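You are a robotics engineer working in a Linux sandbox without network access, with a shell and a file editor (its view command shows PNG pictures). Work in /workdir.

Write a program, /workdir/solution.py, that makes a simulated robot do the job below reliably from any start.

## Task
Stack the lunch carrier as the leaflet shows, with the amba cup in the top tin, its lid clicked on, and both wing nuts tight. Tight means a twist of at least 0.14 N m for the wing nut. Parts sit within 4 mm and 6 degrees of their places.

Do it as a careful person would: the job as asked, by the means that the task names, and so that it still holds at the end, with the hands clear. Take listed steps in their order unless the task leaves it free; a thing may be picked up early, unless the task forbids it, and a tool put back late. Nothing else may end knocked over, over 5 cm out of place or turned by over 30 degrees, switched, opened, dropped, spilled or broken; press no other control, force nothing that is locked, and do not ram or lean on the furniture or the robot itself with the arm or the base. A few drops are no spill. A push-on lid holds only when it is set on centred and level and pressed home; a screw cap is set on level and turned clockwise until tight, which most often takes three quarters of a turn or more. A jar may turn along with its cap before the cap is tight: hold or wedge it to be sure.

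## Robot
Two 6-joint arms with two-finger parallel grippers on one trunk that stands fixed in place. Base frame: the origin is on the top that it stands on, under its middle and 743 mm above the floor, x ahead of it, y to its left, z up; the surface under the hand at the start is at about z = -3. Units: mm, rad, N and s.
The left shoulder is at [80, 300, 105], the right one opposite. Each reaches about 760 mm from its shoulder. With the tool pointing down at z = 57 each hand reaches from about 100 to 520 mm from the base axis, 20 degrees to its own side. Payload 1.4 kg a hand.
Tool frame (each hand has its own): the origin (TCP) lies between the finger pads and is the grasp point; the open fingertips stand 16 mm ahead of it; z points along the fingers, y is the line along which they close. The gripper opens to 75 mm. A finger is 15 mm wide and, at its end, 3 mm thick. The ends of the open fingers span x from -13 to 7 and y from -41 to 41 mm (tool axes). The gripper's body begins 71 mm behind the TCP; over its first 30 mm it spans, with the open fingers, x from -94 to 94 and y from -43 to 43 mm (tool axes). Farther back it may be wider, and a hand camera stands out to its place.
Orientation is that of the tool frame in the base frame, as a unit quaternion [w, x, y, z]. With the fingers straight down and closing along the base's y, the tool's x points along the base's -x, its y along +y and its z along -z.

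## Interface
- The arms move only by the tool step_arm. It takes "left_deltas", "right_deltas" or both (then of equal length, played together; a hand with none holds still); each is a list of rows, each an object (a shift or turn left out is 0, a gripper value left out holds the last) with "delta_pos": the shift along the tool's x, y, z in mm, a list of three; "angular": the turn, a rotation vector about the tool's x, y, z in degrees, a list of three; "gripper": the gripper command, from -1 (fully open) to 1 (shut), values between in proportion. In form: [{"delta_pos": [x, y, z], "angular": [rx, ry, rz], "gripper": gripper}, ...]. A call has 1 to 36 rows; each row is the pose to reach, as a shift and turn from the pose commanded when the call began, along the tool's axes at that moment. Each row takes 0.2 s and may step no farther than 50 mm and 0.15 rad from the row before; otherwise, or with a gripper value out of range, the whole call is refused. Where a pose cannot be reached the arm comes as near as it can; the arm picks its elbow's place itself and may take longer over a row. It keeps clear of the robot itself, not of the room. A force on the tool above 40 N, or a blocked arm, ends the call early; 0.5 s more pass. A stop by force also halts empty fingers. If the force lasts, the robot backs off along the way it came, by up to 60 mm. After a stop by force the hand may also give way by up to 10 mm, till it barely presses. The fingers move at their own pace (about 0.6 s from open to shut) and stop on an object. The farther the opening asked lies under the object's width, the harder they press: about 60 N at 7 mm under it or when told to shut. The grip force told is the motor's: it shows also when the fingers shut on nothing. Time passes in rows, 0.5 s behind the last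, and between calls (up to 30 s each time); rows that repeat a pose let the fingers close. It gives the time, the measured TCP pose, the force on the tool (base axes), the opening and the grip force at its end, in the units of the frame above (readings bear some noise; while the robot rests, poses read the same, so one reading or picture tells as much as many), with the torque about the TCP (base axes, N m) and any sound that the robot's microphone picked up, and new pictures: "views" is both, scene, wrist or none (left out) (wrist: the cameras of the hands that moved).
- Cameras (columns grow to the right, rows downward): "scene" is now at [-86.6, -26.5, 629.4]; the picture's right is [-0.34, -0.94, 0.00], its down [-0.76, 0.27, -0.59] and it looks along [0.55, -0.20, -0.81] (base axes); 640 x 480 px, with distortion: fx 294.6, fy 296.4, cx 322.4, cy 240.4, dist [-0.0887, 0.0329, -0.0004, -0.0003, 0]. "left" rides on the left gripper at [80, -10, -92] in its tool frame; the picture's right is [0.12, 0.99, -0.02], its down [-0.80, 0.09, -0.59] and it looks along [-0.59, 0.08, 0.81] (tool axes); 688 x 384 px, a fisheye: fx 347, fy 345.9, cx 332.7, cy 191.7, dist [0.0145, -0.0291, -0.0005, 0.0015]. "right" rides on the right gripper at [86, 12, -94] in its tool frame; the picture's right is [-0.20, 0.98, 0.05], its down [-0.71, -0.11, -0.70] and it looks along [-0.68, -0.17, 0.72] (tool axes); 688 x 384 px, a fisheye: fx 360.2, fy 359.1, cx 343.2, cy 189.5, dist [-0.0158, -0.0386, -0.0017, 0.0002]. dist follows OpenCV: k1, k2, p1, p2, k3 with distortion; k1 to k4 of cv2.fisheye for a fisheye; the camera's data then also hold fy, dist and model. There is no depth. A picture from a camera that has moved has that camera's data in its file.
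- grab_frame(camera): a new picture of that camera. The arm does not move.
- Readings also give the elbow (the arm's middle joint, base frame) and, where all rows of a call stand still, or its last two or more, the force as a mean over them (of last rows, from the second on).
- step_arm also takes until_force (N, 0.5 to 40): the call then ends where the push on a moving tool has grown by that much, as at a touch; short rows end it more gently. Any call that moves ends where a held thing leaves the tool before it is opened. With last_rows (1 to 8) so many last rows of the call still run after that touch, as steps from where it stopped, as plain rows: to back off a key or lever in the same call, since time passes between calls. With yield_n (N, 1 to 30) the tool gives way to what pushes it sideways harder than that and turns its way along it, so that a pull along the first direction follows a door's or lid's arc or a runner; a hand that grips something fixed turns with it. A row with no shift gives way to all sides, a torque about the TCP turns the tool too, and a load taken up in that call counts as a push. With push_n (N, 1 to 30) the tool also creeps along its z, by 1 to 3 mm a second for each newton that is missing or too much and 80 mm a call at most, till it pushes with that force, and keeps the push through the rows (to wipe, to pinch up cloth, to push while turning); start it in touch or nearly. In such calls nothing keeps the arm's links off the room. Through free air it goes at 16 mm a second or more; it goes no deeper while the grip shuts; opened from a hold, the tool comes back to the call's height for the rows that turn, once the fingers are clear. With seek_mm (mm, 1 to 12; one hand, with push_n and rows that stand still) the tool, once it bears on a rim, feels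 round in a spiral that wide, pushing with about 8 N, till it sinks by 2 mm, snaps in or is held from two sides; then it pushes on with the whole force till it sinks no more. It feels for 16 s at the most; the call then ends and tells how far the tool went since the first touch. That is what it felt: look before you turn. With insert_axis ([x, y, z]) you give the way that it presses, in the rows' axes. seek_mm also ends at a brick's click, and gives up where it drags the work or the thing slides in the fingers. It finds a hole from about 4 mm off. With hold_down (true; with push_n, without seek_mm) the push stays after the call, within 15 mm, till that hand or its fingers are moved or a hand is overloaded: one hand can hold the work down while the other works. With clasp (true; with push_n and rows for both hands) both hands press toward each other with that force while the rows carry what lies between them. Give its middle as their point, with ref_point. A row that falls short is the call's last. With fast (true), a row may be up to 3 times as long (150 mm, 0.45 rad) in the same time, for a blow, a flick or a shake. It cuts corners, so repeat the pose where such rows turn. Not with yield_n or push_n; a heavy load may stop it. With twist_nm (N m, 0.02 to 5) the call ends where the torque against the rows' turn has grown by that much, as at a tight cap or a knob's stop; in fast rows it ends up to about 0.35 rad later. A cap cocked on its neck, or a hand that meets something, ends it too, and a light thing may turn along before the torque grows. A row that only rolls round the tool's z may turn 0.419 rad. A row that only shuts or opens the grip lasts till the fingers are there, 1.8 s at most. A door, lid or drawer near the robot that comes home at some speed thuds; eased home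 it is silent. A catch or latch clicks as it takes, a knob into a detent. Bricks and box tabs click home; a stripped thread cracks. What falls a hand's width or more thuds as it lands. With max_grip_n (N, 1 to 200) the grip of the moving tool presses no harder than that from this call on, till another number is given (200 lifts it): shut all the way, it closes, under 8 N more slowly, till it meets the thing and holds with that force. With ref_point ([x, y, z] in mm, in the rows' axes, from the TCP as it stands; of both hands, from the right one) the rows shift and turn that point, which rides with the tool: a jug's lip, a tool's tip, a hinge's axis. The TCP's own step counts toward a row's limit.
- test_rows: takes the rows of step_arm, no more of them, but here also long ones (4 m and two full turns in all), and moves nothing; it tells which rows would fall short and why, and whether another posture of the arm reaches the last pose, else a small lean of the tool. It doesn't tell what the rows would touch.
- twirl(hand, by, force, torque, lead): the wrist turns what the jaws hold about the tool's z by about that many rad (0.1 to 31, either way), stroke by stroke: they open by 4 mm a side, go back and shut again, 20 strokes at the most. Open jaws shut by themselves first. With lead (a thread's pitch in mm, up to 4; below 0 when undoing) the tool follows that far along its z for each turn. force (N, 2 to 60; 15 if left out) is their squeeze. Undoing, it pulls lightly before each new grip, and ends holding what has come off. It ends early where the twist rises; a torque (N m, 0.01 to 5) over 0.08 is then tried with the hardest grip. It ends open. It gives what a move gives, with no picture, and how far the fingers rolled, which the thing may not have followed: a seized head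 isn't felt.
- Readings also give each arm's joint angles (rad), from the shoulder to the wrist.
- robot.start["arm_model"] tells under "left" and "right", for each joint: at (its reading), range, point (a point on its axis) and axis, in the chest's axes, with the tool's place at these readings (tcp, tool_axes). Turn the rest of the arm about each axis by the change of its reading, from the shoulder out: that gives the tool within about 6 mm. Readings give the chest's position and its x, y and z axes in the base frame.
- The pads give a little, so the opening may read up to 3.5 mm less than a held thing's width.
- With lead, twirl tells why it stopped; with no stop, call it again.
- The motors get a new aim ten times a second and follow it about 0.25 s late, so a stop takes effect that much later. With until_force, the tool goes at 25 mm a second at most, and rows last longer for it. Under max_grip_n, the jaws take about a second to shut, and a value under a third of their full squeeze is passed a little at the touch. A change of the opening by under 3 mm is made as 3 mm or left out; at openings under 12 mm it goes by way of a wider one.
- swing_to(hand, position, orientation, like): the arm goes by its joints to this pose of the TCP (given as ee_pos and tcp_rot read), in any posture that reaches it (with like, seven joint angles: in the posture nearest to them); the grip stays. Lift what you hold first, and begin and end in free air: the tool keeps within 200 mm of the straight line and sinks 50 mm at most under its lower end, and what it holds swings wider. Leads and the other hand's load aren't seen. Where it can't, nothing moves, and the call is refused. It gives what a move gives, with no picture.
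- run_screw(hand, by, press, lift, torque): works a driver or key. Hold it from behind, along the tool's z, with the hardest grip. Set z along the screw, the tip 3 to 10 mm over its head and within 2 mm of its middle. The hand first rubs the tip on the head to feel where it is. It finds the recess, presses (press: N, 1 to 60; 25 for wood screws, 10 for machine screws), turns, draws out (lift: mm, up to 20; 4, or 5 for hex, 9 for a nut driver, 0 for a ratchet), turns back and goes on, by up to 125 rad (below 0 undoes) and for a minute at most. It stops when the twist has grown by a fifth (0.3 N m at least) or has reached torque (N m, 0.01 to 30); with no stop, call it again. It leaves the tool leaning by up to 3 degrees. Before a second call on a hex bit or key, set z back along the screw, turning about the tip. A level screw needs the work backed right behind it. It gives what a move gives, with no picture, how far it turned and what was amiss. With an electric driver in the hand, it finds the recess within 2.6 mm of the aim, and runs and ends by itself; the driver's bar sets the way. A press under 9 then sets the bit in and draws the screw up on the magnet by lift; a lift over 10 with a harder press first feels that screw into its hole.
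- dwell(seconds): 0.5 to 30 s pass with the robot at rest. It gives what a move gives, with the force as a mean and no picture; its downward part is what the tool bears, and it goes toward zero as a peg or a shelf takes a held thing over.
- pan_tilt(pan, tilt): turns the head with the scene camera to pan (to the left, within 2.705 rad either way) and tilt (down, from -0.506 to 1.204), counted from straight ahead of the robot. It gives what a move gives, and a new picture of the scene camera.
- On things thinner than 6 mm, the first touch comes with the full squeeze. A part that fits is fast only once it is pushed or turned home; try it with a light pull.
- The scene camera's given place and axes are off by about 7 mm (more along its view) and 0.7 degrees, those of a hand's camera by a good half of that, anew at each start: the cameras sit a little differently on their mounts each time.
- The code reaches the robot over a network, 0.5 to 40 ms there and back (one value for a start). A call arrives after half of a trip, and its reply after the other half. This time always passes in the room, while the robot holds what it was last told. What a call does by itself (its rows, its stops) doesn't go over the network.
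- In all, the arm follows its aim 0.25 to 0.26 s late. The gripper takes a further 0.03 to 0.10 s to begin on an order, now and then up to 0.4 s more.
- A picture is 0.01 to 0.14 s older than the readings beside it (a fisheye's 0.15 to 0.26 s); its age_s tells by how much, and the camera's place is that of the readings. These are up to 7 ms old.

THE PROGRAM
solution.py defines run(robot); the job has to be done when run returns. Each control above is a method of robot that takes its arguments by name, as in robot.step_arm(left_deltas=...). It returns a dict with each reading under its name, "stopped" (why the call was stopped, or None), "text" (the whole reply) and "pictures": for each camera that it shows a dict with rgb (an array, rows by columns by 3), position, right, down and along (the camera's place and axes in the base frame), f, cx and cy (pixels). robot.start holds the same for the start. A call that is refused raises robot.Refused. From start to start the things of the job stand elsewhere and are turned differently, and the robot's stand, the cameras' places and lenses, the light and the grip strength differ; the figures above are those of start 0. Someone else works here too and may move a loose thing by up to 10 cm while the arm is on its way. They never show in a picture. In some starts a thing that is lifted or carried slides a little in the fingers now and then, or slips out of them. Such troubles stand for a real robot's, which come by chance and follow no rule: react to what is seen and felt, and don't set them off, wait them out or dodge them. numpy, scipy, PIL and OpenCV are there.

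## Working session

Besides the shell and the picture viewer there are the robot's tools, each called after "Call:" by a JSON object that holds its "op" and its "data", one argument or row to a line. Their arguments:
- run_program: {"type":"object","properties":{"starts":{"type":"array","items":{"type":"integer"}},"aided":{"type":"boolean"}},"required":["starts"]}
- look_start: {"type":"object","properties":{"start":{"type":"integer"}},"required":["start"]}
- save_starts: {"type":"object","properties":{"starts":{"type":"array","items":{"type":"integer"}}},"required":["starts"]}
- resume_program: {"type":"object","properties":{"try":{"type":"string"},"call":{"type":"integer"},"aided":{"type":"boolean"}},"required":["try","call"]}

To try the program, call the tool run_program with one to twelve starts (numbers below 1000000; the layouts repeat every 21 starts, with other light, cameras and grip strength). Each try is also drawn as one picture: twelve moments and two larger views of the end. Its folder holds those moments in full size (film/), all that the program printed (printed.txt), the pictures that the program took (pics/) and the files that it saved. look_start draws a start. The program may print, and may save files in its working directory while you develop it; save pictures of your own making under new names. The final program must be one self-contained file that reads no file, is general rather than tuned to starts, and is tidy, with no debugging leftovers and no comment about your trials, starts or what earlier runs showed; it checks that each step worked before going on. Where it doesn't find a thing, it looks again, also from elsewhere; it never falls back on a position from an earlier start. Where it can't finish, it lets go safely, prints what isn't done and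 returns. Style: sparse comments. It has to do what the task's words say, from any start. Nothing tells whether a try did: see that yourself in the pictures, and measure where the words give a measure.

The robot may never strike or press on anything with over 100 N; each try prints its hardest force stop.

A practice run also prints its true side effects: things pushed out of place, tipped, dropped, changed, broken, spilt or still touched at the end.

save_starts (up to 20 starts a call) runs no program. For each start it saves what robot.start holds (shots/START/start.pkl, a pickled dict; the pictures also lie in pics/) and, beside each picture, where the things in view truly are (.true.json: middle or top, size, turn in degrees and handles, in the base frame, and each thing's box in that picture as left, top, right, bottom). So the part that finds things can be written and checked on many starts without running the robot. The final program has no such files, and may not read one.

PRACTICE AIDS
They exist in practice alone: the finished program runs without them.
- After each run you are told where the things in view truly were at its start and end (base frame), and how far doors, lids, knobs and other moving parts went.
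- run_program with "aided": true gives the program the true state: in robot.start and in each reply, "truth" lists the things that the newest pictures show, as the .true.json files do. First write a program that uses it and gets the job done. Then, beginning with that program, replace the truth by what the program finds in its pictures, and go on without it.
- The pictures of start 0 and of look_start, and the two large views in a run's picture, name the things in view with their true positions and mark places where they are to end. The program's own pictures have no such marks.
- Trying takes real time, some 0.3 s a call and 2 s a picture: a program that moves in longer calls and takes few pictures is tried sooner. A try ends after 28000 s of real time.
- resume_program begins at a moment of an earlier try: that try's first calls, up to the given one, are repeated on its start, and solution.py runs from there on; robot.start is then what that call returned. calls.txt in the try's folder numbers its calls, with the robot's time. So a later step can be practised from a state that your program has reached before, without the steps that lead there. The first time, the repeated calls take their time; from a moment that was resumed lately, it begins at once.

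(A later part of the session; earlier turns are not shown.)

```bash
cd /workdir; cat src/6_rig.py src/5_plan.py
```

```text
# Moving the arms

def parked(hand):
    return pose((250, 480 * SIDE[hand], 230), aim(0.75 * SIDE[hand], 0.6))


def as_rows(start, tools):
    steps = step_between(pose(), inv(start) @ tools)
    return [{"delta_pos": step[:3].tolist(), "angular": np.degrees(step[3:]).tolist()} for step in steps]


class Rig:
    FRICTION = np.array([4, 13, 14, 14, 13, 12]) * 1e-3
    STIFFNESS = np.array([80, 80, 80, 40, 10, 10.0])
    JUMP = np.array([2.5, 3.5, 2.5, 2.2, 2.2, 3]) * 1e-3
    SUBSETS = (np.arange(64)[:, None] >> np.arange(6)) & 1

    def __init__(self, robot):
        self.robot, self.world, self.reply = robot, World(robot.start), robot.start
        self.space = Space(self.world)
        self.command = {hand: fk(hand, self.world.q[hand]) for hand in SIDE}
        self.lead = {hand: np.outer((-1, 1), self.FRICTION) for hand in SIDE}
        self.adrift, self.sounds = set(SIDE), ""

    def note(self, reply):
        self.reply = reply
        self.world.read(reply)
        self.sounds += "".join(line for line in reply["text"].splitlines() if line.startswith("heard"))
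        return reply

    def heard(self, *words):
        return any(word in self.sounds for word in words)

    def look(self, *cameras):
        """Take pictures; tells how much of each part they showed."""
        views = [self.world.see(camera, self.robot.grab_frame(camera=camera)["pictures"][camera]) for camera in cameras]
        return {name: sum(view[name] for view in views) for name in PARTS}

    def gaze(self, pan, tilt):
        reply = self.robot.pan_tilt(pan=float(np.clip(pan, -2.7, 2.7)), tilt=float(np.clip(tilt, 0.3, 1.2)))
        return self.world.see("scene", self.note(reply)["pictures"]["scene"])

    def face(self, point):
        way = point - self.world.head[:3, 3]
        return self.gaze(bearing(way), np.arctan2(-way[2], norm(way[:2])))

    def anchor(self, hand):
        """Command the pose outright: rows count from the commanded pose, which is unknown at first and after a stop."""
        q = self.world.q[hand]
        tool = self.command[hand] = fk(hand, q - self.sag(hand, q))
        orientation = np.roll(Rotation.from_matrix(tool[:3, :3]).as_quat(), 1)
        self.adrift.add(hand)
        with suppress(self.robot.Refused):
            if not self.note(self.robot.swing_to(hand=hand, position=tool[:3, 3].tolist(), orientation=orientation.tolist(),
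                                                 like=list(self.reply[hand + "_joint angles"])))["stopped"]:
                self.adrift.remove(hand)

    def sag(self, hand, q):
        return gravity(hand, q, self.world.load(hand))[1] / self.STIFFNESS

    def send(self, hand, postures, gap=None, **options):
        tools = [self.command[hand]]
        if np.isnan(postures).any():
            raise Trouble("out of reach")
        for tool in fk(hand, np.clip(postures, JOINT_LOW + 0.01, JOINT_HIGH - 0.01)):
            tools += [*straight(tools[-1], tool, 48, 0.145)]
        for first in range(1, len(tools), 36):
            part = np.array(tools[first:first + 36])
            rows = as_rows(self.command[hand], part)
            if gap is not None:
                rows[0]["gripper"] = float(np.clip(1 - 2 * gap / OPEN, -1, 1))
            reply = self.note(self.robot.step_arm(**{hand + "_deltas": rows}, **options))
            self.command[hand] = part[-1]
            if reply["stopped"] or "out of reach" in reply["text"]:
                for side in SIDE:
                    self.anchor(side)
                raise Trouble(reply["stopped"] or "the %s arm fell short" % hand)
        return self.reply

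    def follow(self, hand, postures, rest=2, learn=False, **options):
        """Pass through these readings, commanding each joint ahead by what its friction takes."""
        start, lead = self.world.q[hand], self.lead[hand]
        way, reached = np.zeros(postures.shape), start
        for i, posture in enumerate(postures):
            way[i] = np.sign(posture - reached) * (np.abs(posture - reached) > 0.0015)
            reached = np.where(way[i] != 0, posture, reached)
        commands = postures - self.sag(hand, postures) + lead.mean(0) + way * (lead[1] - lead[0]) / 2
        reply = self.send(hand, np.vstack([commands] + [commands[-1]] * rest), **options)
        if learn:
            short = np.clip(postures[-1] - self.world.q[hand], -0.012, 0.012)
            stuck = np.abs(self.world.q[hand] - start) < 0.3 * np.abs(postures[-1] - start)
            short = np.where(stuck & (way[-1] != 0), way[-1] * np.maximum(np.abs(short), 0.004), short)
            lead += short * np.where(way[-1] == [[-1], [1]], 0.6, 0.25 * (way[-1] != 0))
            lead.clip(np.outer((-2.3, -0.3), self.FRICTION), np.outer((0.3, 2.3), self.FRICTION), lead)
        return reply

    def past_slack(self, hand, postures):
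        """The readings that bring the links where these would without the gears' play."""
        world = self.world
        steps = postures - world.q[hand]
        play = np.maximum(world.x[world.slot[hand, "play"]], 0)
        return postures + play * (world.slack[hand] * np.abs(np.clip(steps / 0.002, -1, 1)) + np.clip(steps / 0.002, -1, 1))

    def slide(self, hand, tool, mm=12, rad=0.07, learn=False, start=None):
        postures = self.world.joints(hand, straight(self.world.pose(hand) if start is None else start, tool, mm, rad))
        if joint_room(postures).min() < -0.02:
            raise Trouble("out of reach")
        return self.follow(hand, self.past_slack(hand, postures), learn=learn)

    def nudge(self, hand, step, point, tolerance):
        """Make a small step about the point with as few joints as will do, since each one moves by jerks."""
        if norm(step[:3]) > 25:
            raise Trouble("things lie otherwise than expected")
        q = self.world.q[hand]
        jac, wish = self.world.jacobian(hand, point) / tolerance[:, None], step / tolerance
        used = jac * self.SUBSETS[:, None]
        moves = np.linalg.solve(used.swapaxes(1, 2) @ used + 100 * np.eye(6), (wish @ used)[..., None])[..., 0]
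        cost = norm(wish - moves @ jac.T) ** 2 + self.SUBSETS @ (norm(jac.T) * self.JUMP) ** 2
        move = moves[1 + cost[1:].argmin()]
        move = np.sign(move) * np.clip(np.abs(move), 0.002, 0.1)
        return self.follow(hand, self.past_slack(hand, q + move[None]), learn=True)

    def push(self, hand, force):
        """Bear on what the fingertips touch, by commanding each joint beyond it as far as its stiffness needs."""
        q = self.world.q[hand]
        torques = jacobian(hand, q, apply(fk(hand, q), 16 * UP))[:3].T @ force / 1e3
        goal = q + torques / self.STIFFNESS + np.tanh(torques / self.STIFFNESS / 0.02) * self.FRICTION
        return self.send(hand, np.vstack([np.linspace(ik(hand, self.command[hand]), goal, 4)[1:], goal, goal]))

    def travel(self, hand, tool, gap=None, rest=3, **options):
        pace, postures = 0.7 if self.world.held(hand) else 1.0, []
        for leg in self.space.route(hand, self.world.joints(hand, tool), gap, **options):
            tools = fk(hand, leg)
            steps = step_between(tools[:-1], tools[1:])
            rows = np.max([norm(steps[:, :3]) / 42, norm(steps[:, 3:]) / 0.13,
                           np.abs(np.diff(leg, axis=0)).max(-1) / 0.16], 0).cumsum() / pace
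            marks = np.r_[np.arange(1, rows[-1] - 0.5), max(rows[-1] - 0.3, rows[-1] / 2), rows[-1]]
            postures += zip(*(np.interp(marks, np.r_[0, rows], joint) for joint in leg.T))
        self.follow(hand, np.array(postures), rest, gap=gap)
        if hand in self.adrift:
            self.anchor(hand)

    def go_and_see(self, hand, points, *view):
        for tool in self.space.viewpoints(hand, points, *view)[:15:5]:
            with suppress(NoWay):
                return self.travel(hand, tool, OPEN)
        raise NoWay("no place to look from")

    def jaws(self, hand, gap, **options):
        self.send(hand, ik(hand, self.command[hand])[None].repeat(2, 0), gap, **options)
        return self.world.gap[hand]

    def withdraw(self, hand, direction, distance=40):
        """Go straight that way, as far as there is room."""
        tool = self.world.pose(hand)
        path = straight(tool, pose(direction * max(distance, 0)) @ tool, 5, 1)
        clear = self.space.fits(hand, path, -0.01, cargo=False)
        count = np.argmin([*(clear > np.clip(clear[0], -50, 4) - 6), False])
        if count:
            self.slide(hand, path[count - 1])

    def reaches(self, hand, tool):
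        """Ask the robot, which knows its own body best."""
        tool = fk(hand, self.world.joints(hand, tool))
        rows = as_rows(self.command[hand], pose(-10 * tool[:3, 3] / norm(tool[:3, 3])) @ tool[None])
        return "no clear posture" not in self.robot.test_rows(**{hand + "_deltas": rows})["text"]

    def park(self, hand):
        if norm((parked(hand) - self.world.pose(hand))[:3, 3]) > 40:
            self.travel(hand, parked(hand), rest=1)

    def park_both(self):
        with suppress(Trouble):
            self.park("left")
        self.park("right")
        self.park("left")

# Room to move

OPEN = 75.0
MUST_STAY_LEVEL = TINS + ("cup", "frame")


class Trouble(Exception):
    """A step that did not go as planned."""


class Lost(Trouble):
    """A part that is not where it was thought to be."""


class NoWay(Trouble):
    """A move that was not begun, as there is no room for it."""


def balls(a, b, count, radius):
    return np.c_[np.linspace(a, b, count), np.full(count, radius)]


FINGER = np.vstack([balls((7 - r, r, z), (max(z - 21, -85) + r, r, z), count, r) for z, r, count in (
    (14.5, 1.5, 3), (9, 2, 3), (2, 2.7, 3), (-8, 3.7, 4), (-20, 5, 4), (-33, 7.3, 4), (-47, 10, 4), (-60, 12, 4))])
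PALM = np.vstack([balls((-80, y, -80), (-4, y, -80), 5, 12) for y in (-31, 0, 31)] + [
    balls((-84, 0, -100), (-44, 0, -100), 2, 16), balls((-44, 0, -110), (-44, 0, -185), 4, 34)])
LIMBS = (balls((0, 0, 70), (0, 0, 264), 5, 48), balls((10, 0, 45), (245, 0, 60), 6, 46),
         balls((28, 0, -30), (60, 0, -74), 2, 36))
TRUNK = np.vstack([balls((-62, 0, 20), (-90, 0, 620), 12, 70), balls((0, 0, 105), (0, 0, 155), 2, (50, 63))]
                  + [balls((60, y, 10), (60, y, 105), 2, 66) for y in (300, -300)]
                  + [balls((x, y - 75, -5), (x, y + 75, -5), 5, 40) for x in (45, 75) for y in (300, -300)])


class Space:
    WIDEST_BOARD = 445

    def __init__(self, world):
        self.world, self.board, self.rng = world, None, np.random.default_rng(0)
        self.sides, self.bench = (-640.0, 640.0), (-330.0, 330.0)

    def widen(self):
        """The table is sure to reach as far as the arms' feet and the tins; other work may stand beyond the parts."""
        across = {name: self.world.pose(name)[1, 3] for name in self.world.parent}
        sides = [*self.sides, *(y + np.sign(y) * 110 for y in across.values())]
        bench = [*self.bench, *(across.get(name, 0) for name in TINS)]
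        self.sides, self.bench = (min(sides), max(sides)), (min(bench), max(bench))

    def hand_balls(self, hand, gap):
        mount = self.world.mount[hand]
        camera = apply(mount, (0, 0, -13))
        fingers = [(FINGER + (0, gap / 2, 0, 0)) * (1, s, 1, 1) for s in (1, -1)]
        out = np.vstack([*fingers, PALM, balls((-10, 0, -120), camera, 6, 9), [*camera, 21]])
        out[:, 3] += 0.03 * norm(out[:, :3] - 16 * UP)
        return out

    def arm_balls(self, hand, q, gap=None):
        frames = self.world.stand(hand) @ links(hand, q + self.world.joint_error(hand, q))
        groups = [*zip(frames, LIMBS), (frames[-1], self.hand_balls(hand, self.world.gap[hand] if gap is None else gap))]
        return (np.concatenate([apply(frame, group[:, :3]) for frame, group in groups], -2),
                np.concatenate([group[:, 3] for _, group in groups]), frames[-1])

    def distance(self, points, skip=(), moved=None, table=True):
        """From points to the nearest part or piece of furniture; moved gives other poses for parts."""
        world, flat = self.world, points.reshape(-1, 3)
        x, y, z = flat.T
        beyond = np.maximum(np.min([y - self.sides[0], self.sides[1] - y], 0), z - 300)
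        far = np.minimum(np.min([z - world.table + (4 if table else 100), 790 - x, beyond], 0), 100)
        for name in world.parent.keys() - set(skip):
            local = apply(inv(moved[name] if moved and name in moved else world.pose(name)), flat) / world.scale
            shell = PARTS[name].shell
            near = np.nonzero(((local > shell.min(0) - 90) & (local < shell.max(0) + 90)).all(-1))[0]
            far[near] = np.minimum(far[near], PARTS[name].distance(local[near]) * world.scale)
        if self.board:
            place, half = self.board
            x, y, z = apply(inv(place), flat).T
            far = np.minimum(far, np.max([np.abs(x) - half, (0.59 * z - y) / 1.16 - 8, y - 205, z - 290], 0))
        return far.reshape(points.shape[:-1])

    def clearance(self, hand, q, gap=None, skip=(), moved=None, cargo=True, other=None):
        """The least gap round the arm and its load, for each posture; other: where the other arm will be."""
        world, name = self.world, self.world.held(hand)
        points, radii, tool = self.arm_balls(hand, q, gap)
        if name and cargo:
            shell = apply(tool @ world.relative(name, hand), PARTS[name].shell * world.scale)
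            points, radii = np.concatenate([points, shell], -2), np.r_[radii, np.ones(shell.shape[-2])]
        far = self.distance(points, (*skip, name), moved)
        partner = OTHER[hand]
        beside, size, _ = self.arm_balls(partner, np.reshape(world.q[partner] if other is None else other, (-1, 6)))
        big = size > 9
        robot = np.vstack([np.c_[beside[:, big].reshape(-1, 3), np.tile(size[big] + 32, len(beside))], TRUNK])
        squares = (points ** 2).sum(-1)[..., None] + (robot[:, :3] ** 2).sum(-1) - 2 * points @ robot[:, :3].T
        body = (np.sqrt(np.abs(squares)) - robot[:, 3]).min(-1)
        body[..., :3] = 100
        return (np.minimum(far, body) - radii).min(-1)

    def fits(self, hand, tools, room=0.12, **options):
        """Clearance at each tool pose; very low where the joints have no room."""
        q = self.world.joints(hand, tools)
        ok = joint_room(q) > room
        out = np.full(ok.shape, -1e3)
        if ok.any():
            out[ok] = np.concatenate([self.clearance(hand, part, **options)
                                      for part in np.array_split(q[ok], ok.sum() // 200 + 1)])
        return out

    def find_board(self):
        """Fit the leaflet's foot line; its ends may be hidden, but no part lies under it."""
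        points = self.world.board_points[:, :2]
        if len(points) < 20:
            return
        a, b = points[self.rng.integers(len(points), size=(2, 300))]
        across = (b - a)[:, ::-1] * (1, -1) / (norm(b - a)[:, None] + 1e-9)
        inside = (np.abs(((points - a[:, None]) * across[:, None]).sum(-1)) < 12) & (norm(b - a) > 40)[:, None]
        points = points[inside[inside.sum(-1).argmax()]]
        if len(points) < 20:
            return
        middle = points.mean(0)
        back = np.linalg.svd(points - middle, full_matrices=False)[2][1]
        place = pose((*middle, self.world.table), rot(2, bearing(back * np.sign(back @ middle)) - np.pi / 2))
        low, high = np.percentile((points - middle) @ place[:2, 0], (0.5, 99.5))
        x, y, _ = apply(inv(place), np.reshape([self.world.pose(name)[:3, 3] for name in self.world.parent], (-1, 3))).T
        self.board, ends = None, []
        for end, s in ((low, -1), (high, 1)):
            sight = np.linspace(apply(place, (end + 20 * s, 0, 5)), self.world.head[:3, 3], 60)
            hidden = high - low < 370 or self.distance(sight[sight[:, 0] < 770], table=False).min() < 8
            most = 10 + hidden * max(self.WIDEST_BOARD - (high - low), 0)
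            ends.append(end + s * np.clip(np.min(s * (x - end) - 42, where=(y > -25) & (s * x > 0), initial=most), 5, most))
        low, high = ends
        self.board = place @ pose(((low + high) / 2, 0, 0)), (high - low) / 2

    def route(self, hand, goal, gap=None, margin=22):
        """The legs of a way to the goal, as postures: trees grow from both ends until they meet."""
        world, name, rng = self.world, self.world.held(hand), self.rng
        ends = np.array([world.q[hand], goal])
        if joint_room(goal) < 0:
            raise NoWay("out of reach")
        gap = max(world.gap[hand], gap or 0)
        least, tools = self.clearance(hand, ends, gap) - 2, world.tool(hand, ends)
        level = name in MUST_STAY_LEVEL
        room = min(0.06, joint_room(ends).min() - 0.01)

        def free(q):
            gone = norm(apply(fk(hand, q)[:, None] - fk(hand, ends), PALM[::4, :3] * (1, 3, 1) + 80 * UP)).max(-1)
            need = np.minimum(margin, (least + gone / 9).min(-1))
            ok = joint_room(q) > room
            if ok.any():
                ok[ok] = self.clearance(hand, q[ok], gap) >= need[ok]
            return ok

        def line(a, b):
            q = np.linspace(a, b, int(np.abs(a - b).max() / 0.03) + 3)
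            if not level:
                return q
            path = fk(hand, q)
            up = path[:, 2, :3]
            return ik(hand, path @ pose(r=turn(np.cross(np.linspace(up[0], up[-1], len(q)), up))))

        def grow(tree, target):
            branch = min(tree, key=lambda path: norm((path[-1] - target) * (2, 2, 2, 1, 1, 0.6)) * rng.uniform(1, 3))
            postures = line(branch[-1], target)
            ok = free(postures)
            if ok.all() or ok.argmin() > 2:
                tree.append(branch + [target if ok.all() else postures[ok.argmin() * 3 // 4]])
            return ok.all()

        def targets():
            yield ends[0]
            for lift in (25, 50, 100, 180):
                yield from world.joints(hand, raised(lift) @ tools[::-1])
            for reach in (0.4, 0.7, 1, 1, 1.5, 1.5):
                size = reach * rng.random((500, 1))
                step = size * rng.normal(size=(500, 6)) * spread(130, (0, 0, 1) if level else (0.5, 0.5, 1))
                step[:, 2] += 100 * size[:, 0]
                swing = pose(arm_base(hand)) @ spun(size[:, 0] * rng.normal(size=500)) @ pose(-arm_base(hand))
                tries = world.joints(hand, swing @ shifted(tools[rng.integers(2, size=500)], step))
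                yield from tries[free(tries)][:50]

        trees = [[ends[0]]], [[ends[1]]]
        for count, target in enumerate(targets()):
            if joint_room(target) > room:
                grow(trees[count % 2], target)
                if grow(trees[1 - count % 2], trees[count % 2][-1][-1]):
                    break
        else:
            if margin > 10:
                return self.route(hand, goal, gap, 10)
            raise NoWay("no free way for the %s arm" % hand)
        corners = trees[0][-1] + trees[1][-1][::-1]
        path, legs = np.vstack([line(a, b) for a, b in zip(corners, corners[1:])]), []
        while len(path) > 1:
            far = next((i for i in range(len(path) - 1, 4, -4) if free(line(path[0], path[i])).all()), 0)
            legs.append(line(path[0], path[far]) if far else path[:5])
            path = path[far or 4:]
        return legs

    def viewpoints(self, hand, points, distance, elevation, across=None, other=None):
        """Tool poses, best first, from which the hand's camera sees the points, if possible at right angles to across."""
        world, rng, count = self.world, self.rng, 30000
        points = np.reshape(points, (-1, 3))
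        far = distance * rng.uniform(1, 1.6, count) ** 2
        slope = np.minimum(rng.uniform(elevation[0] - 0.2, elevation[1] + 0.3, count), 1.5)
        axes = aim(rng.uniform(-np.pi, np.pi, count), np.pi / 2 - slope)
        eyes = pose(points.mean(0) - axes[..., 2] * far[:, None], axes @ rot(2, rng.uniform(-np.pi, np.pi, count))
                    @ rot(0, rng.uniform(-0.32, -0.08, count)) @ rot(1, rng.uniform(-0.3, 0.3, count)))
        tools = eyes @ inv(world.camera(hand)) @ world.pose(hand)
        q = world.joints(hand, tools)
        cost = 2 * far / distance + 0.3 * norm(q - world.q[hand]) + 8 * np.abs(slope - np.clip(slope, *elevation))
        if across is not None:
            cost += 4 * (axes[..., 2] @ across / norm(across)) ** 2
        cost += 20 * (~world.lens[hand].shows(apply(inv(eyes), points), 50)).mean(-1)
        within, best = np.nonzero(joint_room(q) > 0.12)[0], []
        for batch in np.array_split(within[np.argsort(cost[within])], 16):
            best += [*batch[self.fits(hand, tools[batch], gap=OPEN, other=other) > 24]]
            if len(best) > 120:
                break
        best, partner = np.array(best, int), OTHER[hand]
        screens, size, _ = self.arm_balls(partner, world.q[partner] if other is None else other[0])
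        eye = eyes[best, None, None, :3, 3]
        rays = eye + (1 - np.geomspace(0.03, 0.9, 24))[:, None] * (points[:, None] - eye)
        hidden = ((norm(rays[..., None, :] - screens) < size + 2).any(-1)
                  | (self.distance(rays, (world.held(partner), "frame")) < 0)).any(-1)
        return tools[best[np.argsort(cost[best] + 10 * hidden.mean(-1))]]
```

```bash
cd /workdir; cat src/4_world.py src/3_parts.py
```

```text
# What is where: one Kalman filter over the arms' errors, the cameras' mounts and the parts

def spread(mm, rad):
    return np.r_[np.broadcast_to(mm, 3), np.broadcast_to(rad, 3)]


def on_table(mm, rad):
    return spread((mm, mm, 0.2), (0.003, 0.003, rad))


class World:
    ARM_PRIOR = {
        "offset": ((0, 8, 4, 0, 0, 0), (7, 14, 13, 45, 40, 40)),
        "flex": ((0, 0.6, 0.3, 6, 17, 10), (0.1, 0.8, 1.5, 5, 7, 10)),
        "play": ((2.3, 0.8, 0.6, 1.3, 1.5, 1.7), (1, 0.8, 0.8, 1, 1, 1.2)),
        "drift": (0, (2, 2, 2, 4, 4, 4)),
    }
    PLAY = 0.004

    def __init__(self, start):
        self.detect = Detector()
        self.lens = {name: Lens(picture) for name, picture in start["pictures"].items()}
        self.q = {hand: read_joints(hand, start) for hand in SIDE}
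        self.gap = {hand: start[hand + "_finger_gap"] for hand in SIDE}
        self.slack = {hand: np.zeros(6) for hand in SIDE}
        self.mount = {hand: inv(fk(hand, self.q[hand])) @ camera_pose(start["pictures"][hand]) for hand in SIDE}
        self.head = camera_pose(start["pictures"]["scene"])
        self.parent, self.local, self.board_points = {}, {}, np.zeros((0, 3))
        blocks = {"scale": (0.97, [0.035]), "table": (-4, [5]),
                  "head": (0, spread(6, 0.012)), "shake": (0, spread(1, 0.003))}
        for hand in SIDE:
            blocks[hand, "mount"] = 0, spread((3, 3, 6), 0.007)
            blocks[hand, "base"] = 0, spread(20, (0.012, 0.025, 0.002))
            for name, (mean, sigma) in self.ARM_PRIOR.items():
                blocks[hand, name] = np.multiply(mean, 1e-3), np.multiply(sigma, 1e-3)
        blocks.update({name: (0, np.ones(6)) for name in PARTS})
        ends = np.cumsum([len(sigma) for _, sigma in blocks.values()])
        self.slot = {name: slice(end - len(block[1]), end) for (name, block), end in zip(blocks.items(), ends)}
        self.x = np.concatenate([np.broadcast_to(mean, len(sigma)) for mean, sigma in blocks.values()])
        self.cov = np.diag(np.concatenate([sigma for _, sigma in blocks.values()]) ** 2)
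        for hand in SIDE:
            self.trust_reading(hand)

    def trust_reading(self, hand):
        """Low in front of its shoulder a hand is within millimetres of its reading, whatever the joints' errors."""
        spots = np.array([(300, 300, 30), (500, 300, 30), (400, 100, 30), (400, 500, 30)]) * (1, SIDE[hand], 1)
        tries = np.vstack([self.x, self.x + 1e-5 * np.eye(len(self.x))])
        miss = (self.tool(hand, ik(hand, pose(spots, DOWN)), tries[:, None])[..., :3, 3] - spots).reshape(len(tries), -1)
        jac = (miss[1:] - miss[0]).T / 1e-5
        gain = self.cov @ jac.T @ np.linalg.inv(jac @ self.cov @ jac.T + np.diag(np.square([2.5] * 6 + [15, 30, 3] * 2)))
        self.x, self.cov = self.x - gain @ miss[0], self.cov - gain @ jac @ self.cov

    @property
    def scale(self):
        return self.x[self.slot["scale"]][0]

    @property
    def table(self):
        return self.x[self.slot["table"]][0]

    def held(self, hand):
        return next((name for name, parent in self.parent.items() if parent == hand), None)

    def load(self, hand):
        name = self.held(hand)
        return (PARTS[name].mass, apply(self.local[name], 20 * UP)) if name else (0.0, UP)

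    def joint_error(self, hand, q, x=None):
        x = self.x if x is None else x
        offset, flex, play, drift = (x[..., self.slot[hand, name]] for name in self.ARM_PRIOR)
        return offset + flex * sum(gravity(hand, q, self.load(hand))) + play * self.slack[hand] + drift

    def stand(self, hand, x=None):
        """How the whole arm lies off its supposed place."""
        x = self.x if x is None else x
        return shifted(pose(arm_base(hand)), x[..., self.slot[hand, "base"]]) @ pose(-arm_base(hand))

    def tool(self, hand, q, x=None):
        return self.stand(hand, x) @ fk(hand, q + self.joint_error(hand, q, x))

    def joints(self, hand, tool):
        """The readings at which the tool truly stands at these poses."""
        q = ik(hand, inv(self.stand(hand)) @ tool)
        return q - self.joint_error(hand, q)

    def jacobian(self, hand, point):
        q = self.q[hand]
        return jacobian(hand, q + self.joint_error(hand, q), apply(inv(self.stand(hand)), point))

    def pose(self, name, x=None):
        x = self.x if x is None else x
        if name == "table":
            return raised(x[..., self.slot[name]][..., 0])
        if name in SIDE:
            return self.tool(name, self.q[name], x)
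        return self.pose(self.parent[name], x) @ shifted(self.local[name], x[..., self.slot[name]])

    def relative(self, name, to):
        return inv(self.pose(to)) @ self.pose(name)

    def camera(self, name, x=None):
        x = self.x if x is None else x
        if name == "scene":
            return self.head @ shifted(pose(), x[..., self.slot["head"]] + x[..., self.slot["shake"]])
        return self.pose(name, x) @ self.mount[name] @ shifted(pose(), x[..., self.slot[name, "mount"]])

    def fade(self, block, keep, sigma):
        slot = self.slot[block]
        self.x[slot] *= keep
        self.cov[slot] *= np.reshape(keep, (-1, 1))
        self.cov[:, slot] *= keep
        self.cov[slot, slot] += np.diag(np.square(sigma))

    def put(self, name, parent, local, sigma):
        self.parent[name], self.local[name] = parent, local
        self.fade(name, 0.0, sigma)

    def attach(self, name, parent, sigma):
        self.put(name, parent, self.relative(name, parent), sigma)

    def thread(self, name):
        """Take the nut to sit square on its rod, at about the height and turn believed."""
        nut = self.relative(name, "frame")
        place = pose((np.sign(nut[0, 3]) * ROD_X * self.scale, 0, nut[2, 3]), rot(2, bearing(nut[:3, 0])))
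        self.put(name, "frame", place, spread((0.2, 0.2, 1), (0.01, 0.01, 0.3)))

    def on_cap(self, point):
        return self.parent.get("cap") == "table" and norm(point[:2] - self.pose("cap")[:2, 3]) < 29

    def lay(self, name, place, yaw, mm, rad):
        """Take the part to rest on the table, or a nut on the cap."""
        height = 9 * self.scale if name in NUTS and self.on_cap(place) else 0
        local = pose((*place[:2], height), rot(2, yaw)) @ PARTS[name].rest
        sigma = on_table(mm, rad) + (spread((0, 0, 3), (0.1, 0.1, 0)) if name in NUTS + ("block",) else 0)
        self.put(name, "table", local, sigma)
        if not height and any(self.gap_between(name, other) < 2 for other in self.parent
                              if other != name and self.parent[other] == "table"):
            self.doubt(name, spread((0, 0, 12), (0.25, 0.25, 0)))

    def gap_between(self, name, other):
        return PARTS[other].distance(apply(self.relative(name, other), PARTS[name].shell * self.scale) / self.scale).min()

    def settle(self, name, mm, rad):
        flat = self.pose(name) @ inv(PARTS[name].rest)
        self.lay(name, flat[:3, 3], bearing(flat[:3, 0]), mm, rad)

    @contextmanager
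    def supposing(self):
        saved = self.x.copy(), self.cov.copy(), dict(self.parent), dict(self.local)
        yield
        self.x, self.cov, self.parent, self.local = saved

    def doubt(self, name, sigma):
        self.fade(name, 1.0, sigma)

    def forget(self, name):
        self.parent.pop(name, None)

    def read(self, reply):
        for hand in SIDE:
            q = read_joints(hand, reply)
            step, self.q[hand], self.gap[hand] = q - self.q[hand], q, reply[hand + "_finger_gap"]
            self.slack[hand] = np.clip(self.slack[hand] - step / self.PLAY, -1, 1)
            keep = np.exp(-np.abs(step) / 0.6 - min(norm(step) * 5, 0.06))
            self.fade((hand, "drift"), keep, np.multiply(self.ARM_PRIOR["drift"][1], 1e-3) * np.sqrt(1 - keep ** 2))

    def model(self):
        """Owner, class, place and outline number of everything that a picture may show."""
        rows = []
        for hand in SIDE:
            rows += [(hand, "finger", (1, s * (self.gap[hand] / 2 + 1.3), 15.5), -1) for s in (1, -1)]
        for name in self.parent:
            rows += [(name, label, point, -1) for label, point in PARTS[name].marks]
            for label, line in PARTS[name].lines:
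                rows += [(name, label, point, len(rows)) for point in line]
        owner, label, place, outline = zip(*rows)
        return np.array(owner), np.array([CLASSES.index(c) for c in label]), np.array(place), np.array(outline)

    def project(self, camera, owner, place, x):
        """Pixels, their derivatives by the state, pixels per mm, and which lie ahead of the camera."""
        tries = np.vstack([x, x + 1e-5 * np.eye(len(x))])
        view, points = inv(self.camera(camera, tries)), np.zeros((len(tries), len(place), 3))
        for name in set(owner.tolist()):
            size = 1.0 if name in SIDE else tries[:, self.slot["scale"], None]
            points[:, owner == name] = apply(view @ self.pose(name, tries), place[owner == name] * size)
        lens, at = self.lens[camera], points[0]
        pixel = lens.pixel(at)
        slope = np.stack([lens.pixel(at + d) - pixel for d in 1e-3 * np.eye(3)], -1) / 1e-3
        jac = slope @ (points[1:] - at).transpose(1, 2, 0) / 1e-5
        return pixel, jac, lens.focal[0] / norm(at), lens.shows(at, -60)

    def drop_ray(self, camera, pixel, height):
        eye = self.camera(camera)
        ray = self.lens[camera].ray(pixel) @ eye[:3, :3].T
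        return eye[:3, 3] + ray * (self.table + height * self.scale - eye[2, 3]) / np.minimum(ray[..., 2:], -1e-3)

    def match_points(self, camera, found):
        """Pair key points with detections, the surest first; also the state that they suggest."""
        owner, label, place, outline = self.model()
        marks = np.nonzero(outline < 0)[0]
        pixel, jac, zoom, ahead = self.project(camera, owner[marks], place[marks], self.x)
        i, j = np.nonzero((label[marks, None] == found[:, 0]) & ahead[:, None])
        shift, cov, pairs = np.zeros(len(self.x)), self.cov, []
        while len(i):
            miss = found[j, 1:3] - pixel[i] - jac[i] @ shift
            noise = 2 * point_noise(found[j], zoom[i])[:, None, None] ** 2 * np.eye(2)
            scatter = ((jac.reshape(-1, len(shift)) @ cov).reshape(jac.shape) @ jac.swapaxes(1, 2))[i] + noise
            far = (miss * np.linalg.solve(scatter, miss[..., None])[..., 0]).sum(-1)
            like = found[j, 3] ** 2 * (1 + far / 8) ** -5 / np.sqrt(np.linalg.det(scatter))
            share = like / (np.bincount(i, like)[i] + np.bincount(j, like)[j] - like + 2e-5)
            best = np.argmax(np.where(far < 20, share, 0))
            if far[best] >= 20 or share[best] < 0.55:
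                break
            gain = cov @ jac[i[best]].T @ np.linalg.inv(scatter[best])
            shift, cov = shift + gain @ miss[best], cov - gain @ jac[i[best]] @ cov
            pairs.append((marks[i[best]], j[best]))
            rest = (i != i[best]) & (j != j[best])
            i, j = i[rest], j[rest]
        return np.array(pairs, int).reshape(-1, 2), self.x + shift, cov

    def reconsider(self, camera, found):
        """Allow that an arm, a held part or the frame has jumped, if that explains the picture clearly better."""
        def explained():
            return found[self.match_points(camera, found)[0][:, 1], 3].sum()

        suspects = [(name, spread(8, 0.25)) for name, parent in self.parent.items() if parent in SIDE]
        suspects += [((camera, "drift"), np.full(6, 0.02))] * (camera in SIDE)
        suspects += [("frame", on_table(40, 0.3))] * ("frame" in self.parent.values())
        best = explained() + 1.5, None
        for suspect in suspects:
            if best[0] < found[found[:, 0] < len(POINT_CLASSES), 3].sum():
                with self.supposing():
                    self.doubt(*suspect)
                    best = max(best, (explained(), suspect), key=lambda pair: pair[0])
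        if best[1]:
            self.doubt(*best[1])

    def discover(self, camera, found):
        """Put loose parts where the picture shows them, if that explains it clearly better."""
        pairs = self.match_points(camera, found)[0]
        taken = np.full(len(found), "", object)
        taken[pairs[:, 1]] = self.model()[0][pairs[:, 0]]
        lens, eye = self.lens[camera], self.camera(camera)
        yaws = np.arange(0, 2 * np.pi, 0.07)
        for name in sorted(PARTS, key=self.parent.__contains__):
            if self.parent.get(name, "table") != "table" or name in self.parent.values():
                continue
            labels = np.array([CLASSES.index(c) for c, _ in PARTS[name].marks])
            shape = apply(PARTS[name].rest, [p for _, p in PARTS[name].marks]) * self.scale
            score = found[:, 3] * ((taken == "") | (taken == name))
            best = score[taken == name].sum() + 0.45, None
            for row in np.nonzero((found[:, 0] == labels[0]) & (score > 0))[0]:
                spot = self.drop_ray(camera, found[row, 1:3], shape[0, 2] / self.scale)
                far = norm(spot - eye[:3, 3])
                strayed = name in self.parent and norm(spot - self.pose(name)[:3, 3]) > 150
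                if strayed or not on_the_bench(spot) or eye[2, 3] - spot[2] < 0.3 * far:
                    continue
                points = spot + apply(spun(yaws), shape - shape[0])
                miss = norm(lens.pixel(apply(inv(eye), points))[:, :, None] - found[:, 1:3])
                slop = 1.5 + (2 + 0.06 * norm(shape - shape[0])[:, None]) * lens.focal[0] / far
                fit = (np.exp(-(miss / slop) ** 2 / 2) * score * (labels[:, None] == found[:, 0])).max(-1).sum(-1)
                if fit.max() > max(best[0], 1.2 * (score[row] < 0.45)):
                    yaw = yaws[fit.argmax()]
                    best = fit.max(), (row, spot - rot(2, yaw) @ shape[0], yaw, fit.max() - score[row] > 0.25)
            if best[1]:
                row, place, yaw, turned = best[1]
                self.lay(name, place, yaw, 15, 0.2 if turned else 0.9)
                taken[row] = name

    def see(self, camera, picture):
        """Fit the state to a picture. Gives how much of each part was recognised."""
        found = self.detect(picture["rgb"], camera in SIDE)
        if camera == "scene":
            self.head = camera_pose(picture)
            self.fade("shake", 0.0, spread(1, 0.003))
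        self.reconsider(camera, found)
        self.discover(camera, found)
        pairs, x, cov = self.match_points(camera, found)
        owner, label, place, outline = self.model()
        i, j = pairs.T
        edge = found[(found[:, 0] >= len(POINT_CLASSES)) & (found[:, 0] != CLASSES.index("board"))]
        edge = edge[::len(edge) // 500 + 1]
        for _ in range(5):
            pixel, jac, zoom, ahead = self.project(camera, owner, place, x)
            sigma = point_noise(found[j], zoom[i])
            miss = found[j, 1:3] - pixel[i]
            trust = 1 / (1 + (norm(miss) / sigma) ** 2 / 6)
            k, e, normal = match_outlines(edge, pixel, label, outline, ahead)
            gap = ((edge[e, 1:3] - pixel[k]) * normal).sum(-1)
            across = (normal[:, None] @ jac[k])[:, 0]
            blur = point_noise(edge[e], zoom[k]) ** 2
            close = np.exp(-gap ** 2 / (12 * blur + 12 * ((across @ cov) * across).sum(-1)))
            count = np.bincount(outline[k], close, len(owner))[outline[k]]
            rows = np.vstack([jac[i].reshape(-1, len(x)), across])
            weight = np.r_[np.repeat(trust / sigma ** 2, 2), close / blur * count / (30 + count ** 2 / 12)]
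            cov = np.linalg.solve(np.eye(len(x)) + self.cov @ (rows.T * weight) @ rows, self.cov)
            x = self.x + cov @ (rows.T * weight) @ (np.r_[miss.ravel(), gap] + rows @ (x - self.x))
        self.x, self.cov = x, (cov + cov.T) / 2
        if camera == "scene":
            foot = self.drop_ray(camera, found[found[:, 0] == CLASSES.index("board"), 1:3], 0)
            self.board_points = np.vstack([self.board_points, foot[on_the_bench(foot)]])
        return {name: (trust * found[j, 3])[owner[i] == name].sum() + min(close[owner[k] == name].sum() / 25, 2)
                for name in PARTS}


def on_the_bench(point):
    return (np.abs(point[..., 0] - 350) < 480) & (np.abs(point[..., 1]) < 860)


def point_noise(found, zoom):
    return np.sqrt(0.1 + found[:, 4] ** 2 + (0.3 * zoom) ** 2)


def match_outlines(edge, pixel, label, outline, ahead):
    """The nearest outline piece of its class for each edge point: piece, point and the piece's normal."""
    pieces = np.nonzero((outline[:-1] >= 0) & (outline[:-1] == outline[1:]) & ahead[:-1] & ahead[1:])[0]
    middle = (pixel[pieces] + pixel[pieces + 1]) / 2
    far, nearest = cKDTree(np.c_[label[pieces] * 1e3, middle]).query(edge[:, :3] * (1e3, 1, 1))
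    points = np.nonzero(far < 40)[0]
    pieces = pieces[nearest[points]]
    along = pixel[pieces + 1] - pixel[pieces]
    return pieces, points, along[:, ::-1] * (1, -1) / (norm(along)[:, None] + 1e-9)

# The parts, in mm at scale 1, with the origin in the middle of the underside

NUTS = ("nut", "second nut")
ROD_X, ROD_TOP, PLATE_TOP = 67.0, 220.7, 6.0
TIN_RADIUS, TIN_HEIGHT, TIN_PITCH, EAR_Z, EAR_HALF = 54.7, 45.6, 42.0, 32.7, 3.2
GRIP_Z, WING_Z = 43.0, 15.0


def ring(radius, z, count=72):
    return rot(2, np.linspace(0, 2 * np.pi, count))[..., 0] * radius + UP * z


def pair(label, x, y, z):
    return [(label, (x, y, z)), (label, (-x, -y, z))]


def solid(radius, low, high, x=0.0, y=0.0, half=(0.0, 0.0), hollow=False):
    """An upright prism over a rectangle with rounded corners, or only its wall."""
    return x, y, (low + high) / 2, *half, (high - low) / 2, radius, hollow


class Part:
    def __init__(self, marks, lines, solids, mass=0.0, rest=np.eye(4)):
        self.marks, self.lines, self.solids, self.mass, self.rest = marks, lines, np.array(solids, float), mass, rest
        shell = []
        for x, y, z, a, b, c, radius, _ in self.solids:
            outline = ring(1.0, 0, 13 if max(a, b, radius) > 15 else 5)[1:]
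            outline = outline * radius + np.sign(outline.round(3)) * (a, b, 0) + (x, y, z)
            shell += [outline + UP * dz for dz in np.linspace(-c, c, int(c / 15) + 2)]
        self.shell = np.concatenate(shell)

    def distance(self, points):
        s = self.solids
        off = np.abs(points[..., None, :] - s[:, :3]) - s[:, 3:6]
        across = np.hypot(np.maximum(off[..., 0], 0), np.maximum(off[..., 1], 0)) - s[:, 6]
        across = np.where(s[:, 7] > 0, np.abs(across) - 1.5, across)
        outside = np.hypot(np.maximum(across, 0), np.maximum(off[..., 2], 0))
        return (outside + np.minimum(np.maximum(across, off[..., 2]), 0)).min(-1)


def tin(colour, food_top, extra=()):
    ears = [solid(11.5, EAR_Z - EAR_HALF, EAR_Z + EAR_HALF, x) for x in (ROD_X, -ROD_X)]
    return Part([(colour, (0, 0, TIN_HEIGHT)), *pair("ear", ROD_X, 0, EAR_Z), *extra],
                [("rim", ring(TIN_RADIUS, TIN_HEIGHT))],
                [solid(TIN_RADIUS, 0, 46, hollow=True), solid(TIN_RADIUS, 0, food_top), *ears], 0.4)


NUT = Part([("nut", (0, 0, 8)), ("hub", (0, 0, 0)), *pair("wing", 12, 0, WING_Z)], [],
           [solid(6.5, 0, 10), solid(1.7, 5, 18.4, half=(14, 0))], rest=pose((0, 8, 6.5), rot(0, np.pi / 2)))
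PARTS = {
    "frame": Part([("frame", (0, 0, PLATE_TOP)), *pair("tip", ROD_X, 0, ROD_TOP), *pair("foot", ROD_X, 0, PLATE_TOP)],
                  [("plate", ring(59.7, PLATE_TOP - 0.3)),
                   *[("rod", np.linspace((x, 0, 9), (x, 0, ROD_TOP - 2), 50)) for x in (ROD_X, -ROD_X)]],
                  [solid(60, 0, PLATE_TOP), solid(11, 0, PLATE_TOP, half=(ROD_X, 0)),
                   solid(2.8, 0, ROD_TOP, ROD_X), solid(2.8, 0, ROD_TOP, -ROD_X)], 0.4),
    "red": tin("red", 29), "green": tin("green", 29), "blue": tin("blue", 29),
    "cream": tin("cream", 14, [("well", (0, 0, 14))]),
    "cup": Part([("cup", (0, 0, 27))], [("cuprim", ring(20.2, 27, 48))], [solid(21, 0, 27)], 0.04),
    "cap": Part([("cap", (0, 0, 9.4))], [("capedge", ring(24.3, 9.2, 48))], [solid(24.5, 0, 9.4)]),
    "lid": Part([("knob", (0, 0, 30))], [("plate", ring(56, 4.6))],
                [solid(56, 0, 7), solid(36, 0, 13), solid(13, 0, 30)], 0.12),
    "handle": Part([("grip", (0, 0, GRIP_Z)), *pair("eye", ROD_X, 0, 3.2), *pair("gripend", 0, 32, GRIP_Z)], [],
                   [solid(11, 0, 6, half=(ROD_X, 0)), solid(7, 0, 6, half=(0, 41)), solid(3, 0, 46, y=42),
                    solid(3, 0, 46, y=-42), solid(8, 35, 51, half=(0, 26))], 0.1),
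    NUTS[0]: NUT, NUTS[1]: NUT,
    "block": Part(pair("block", 44, 0, 16), [], [solid(4, 0, 22, half=(52, 18)), solid(4, 0, 45, half=(52, 9))]),
}
```

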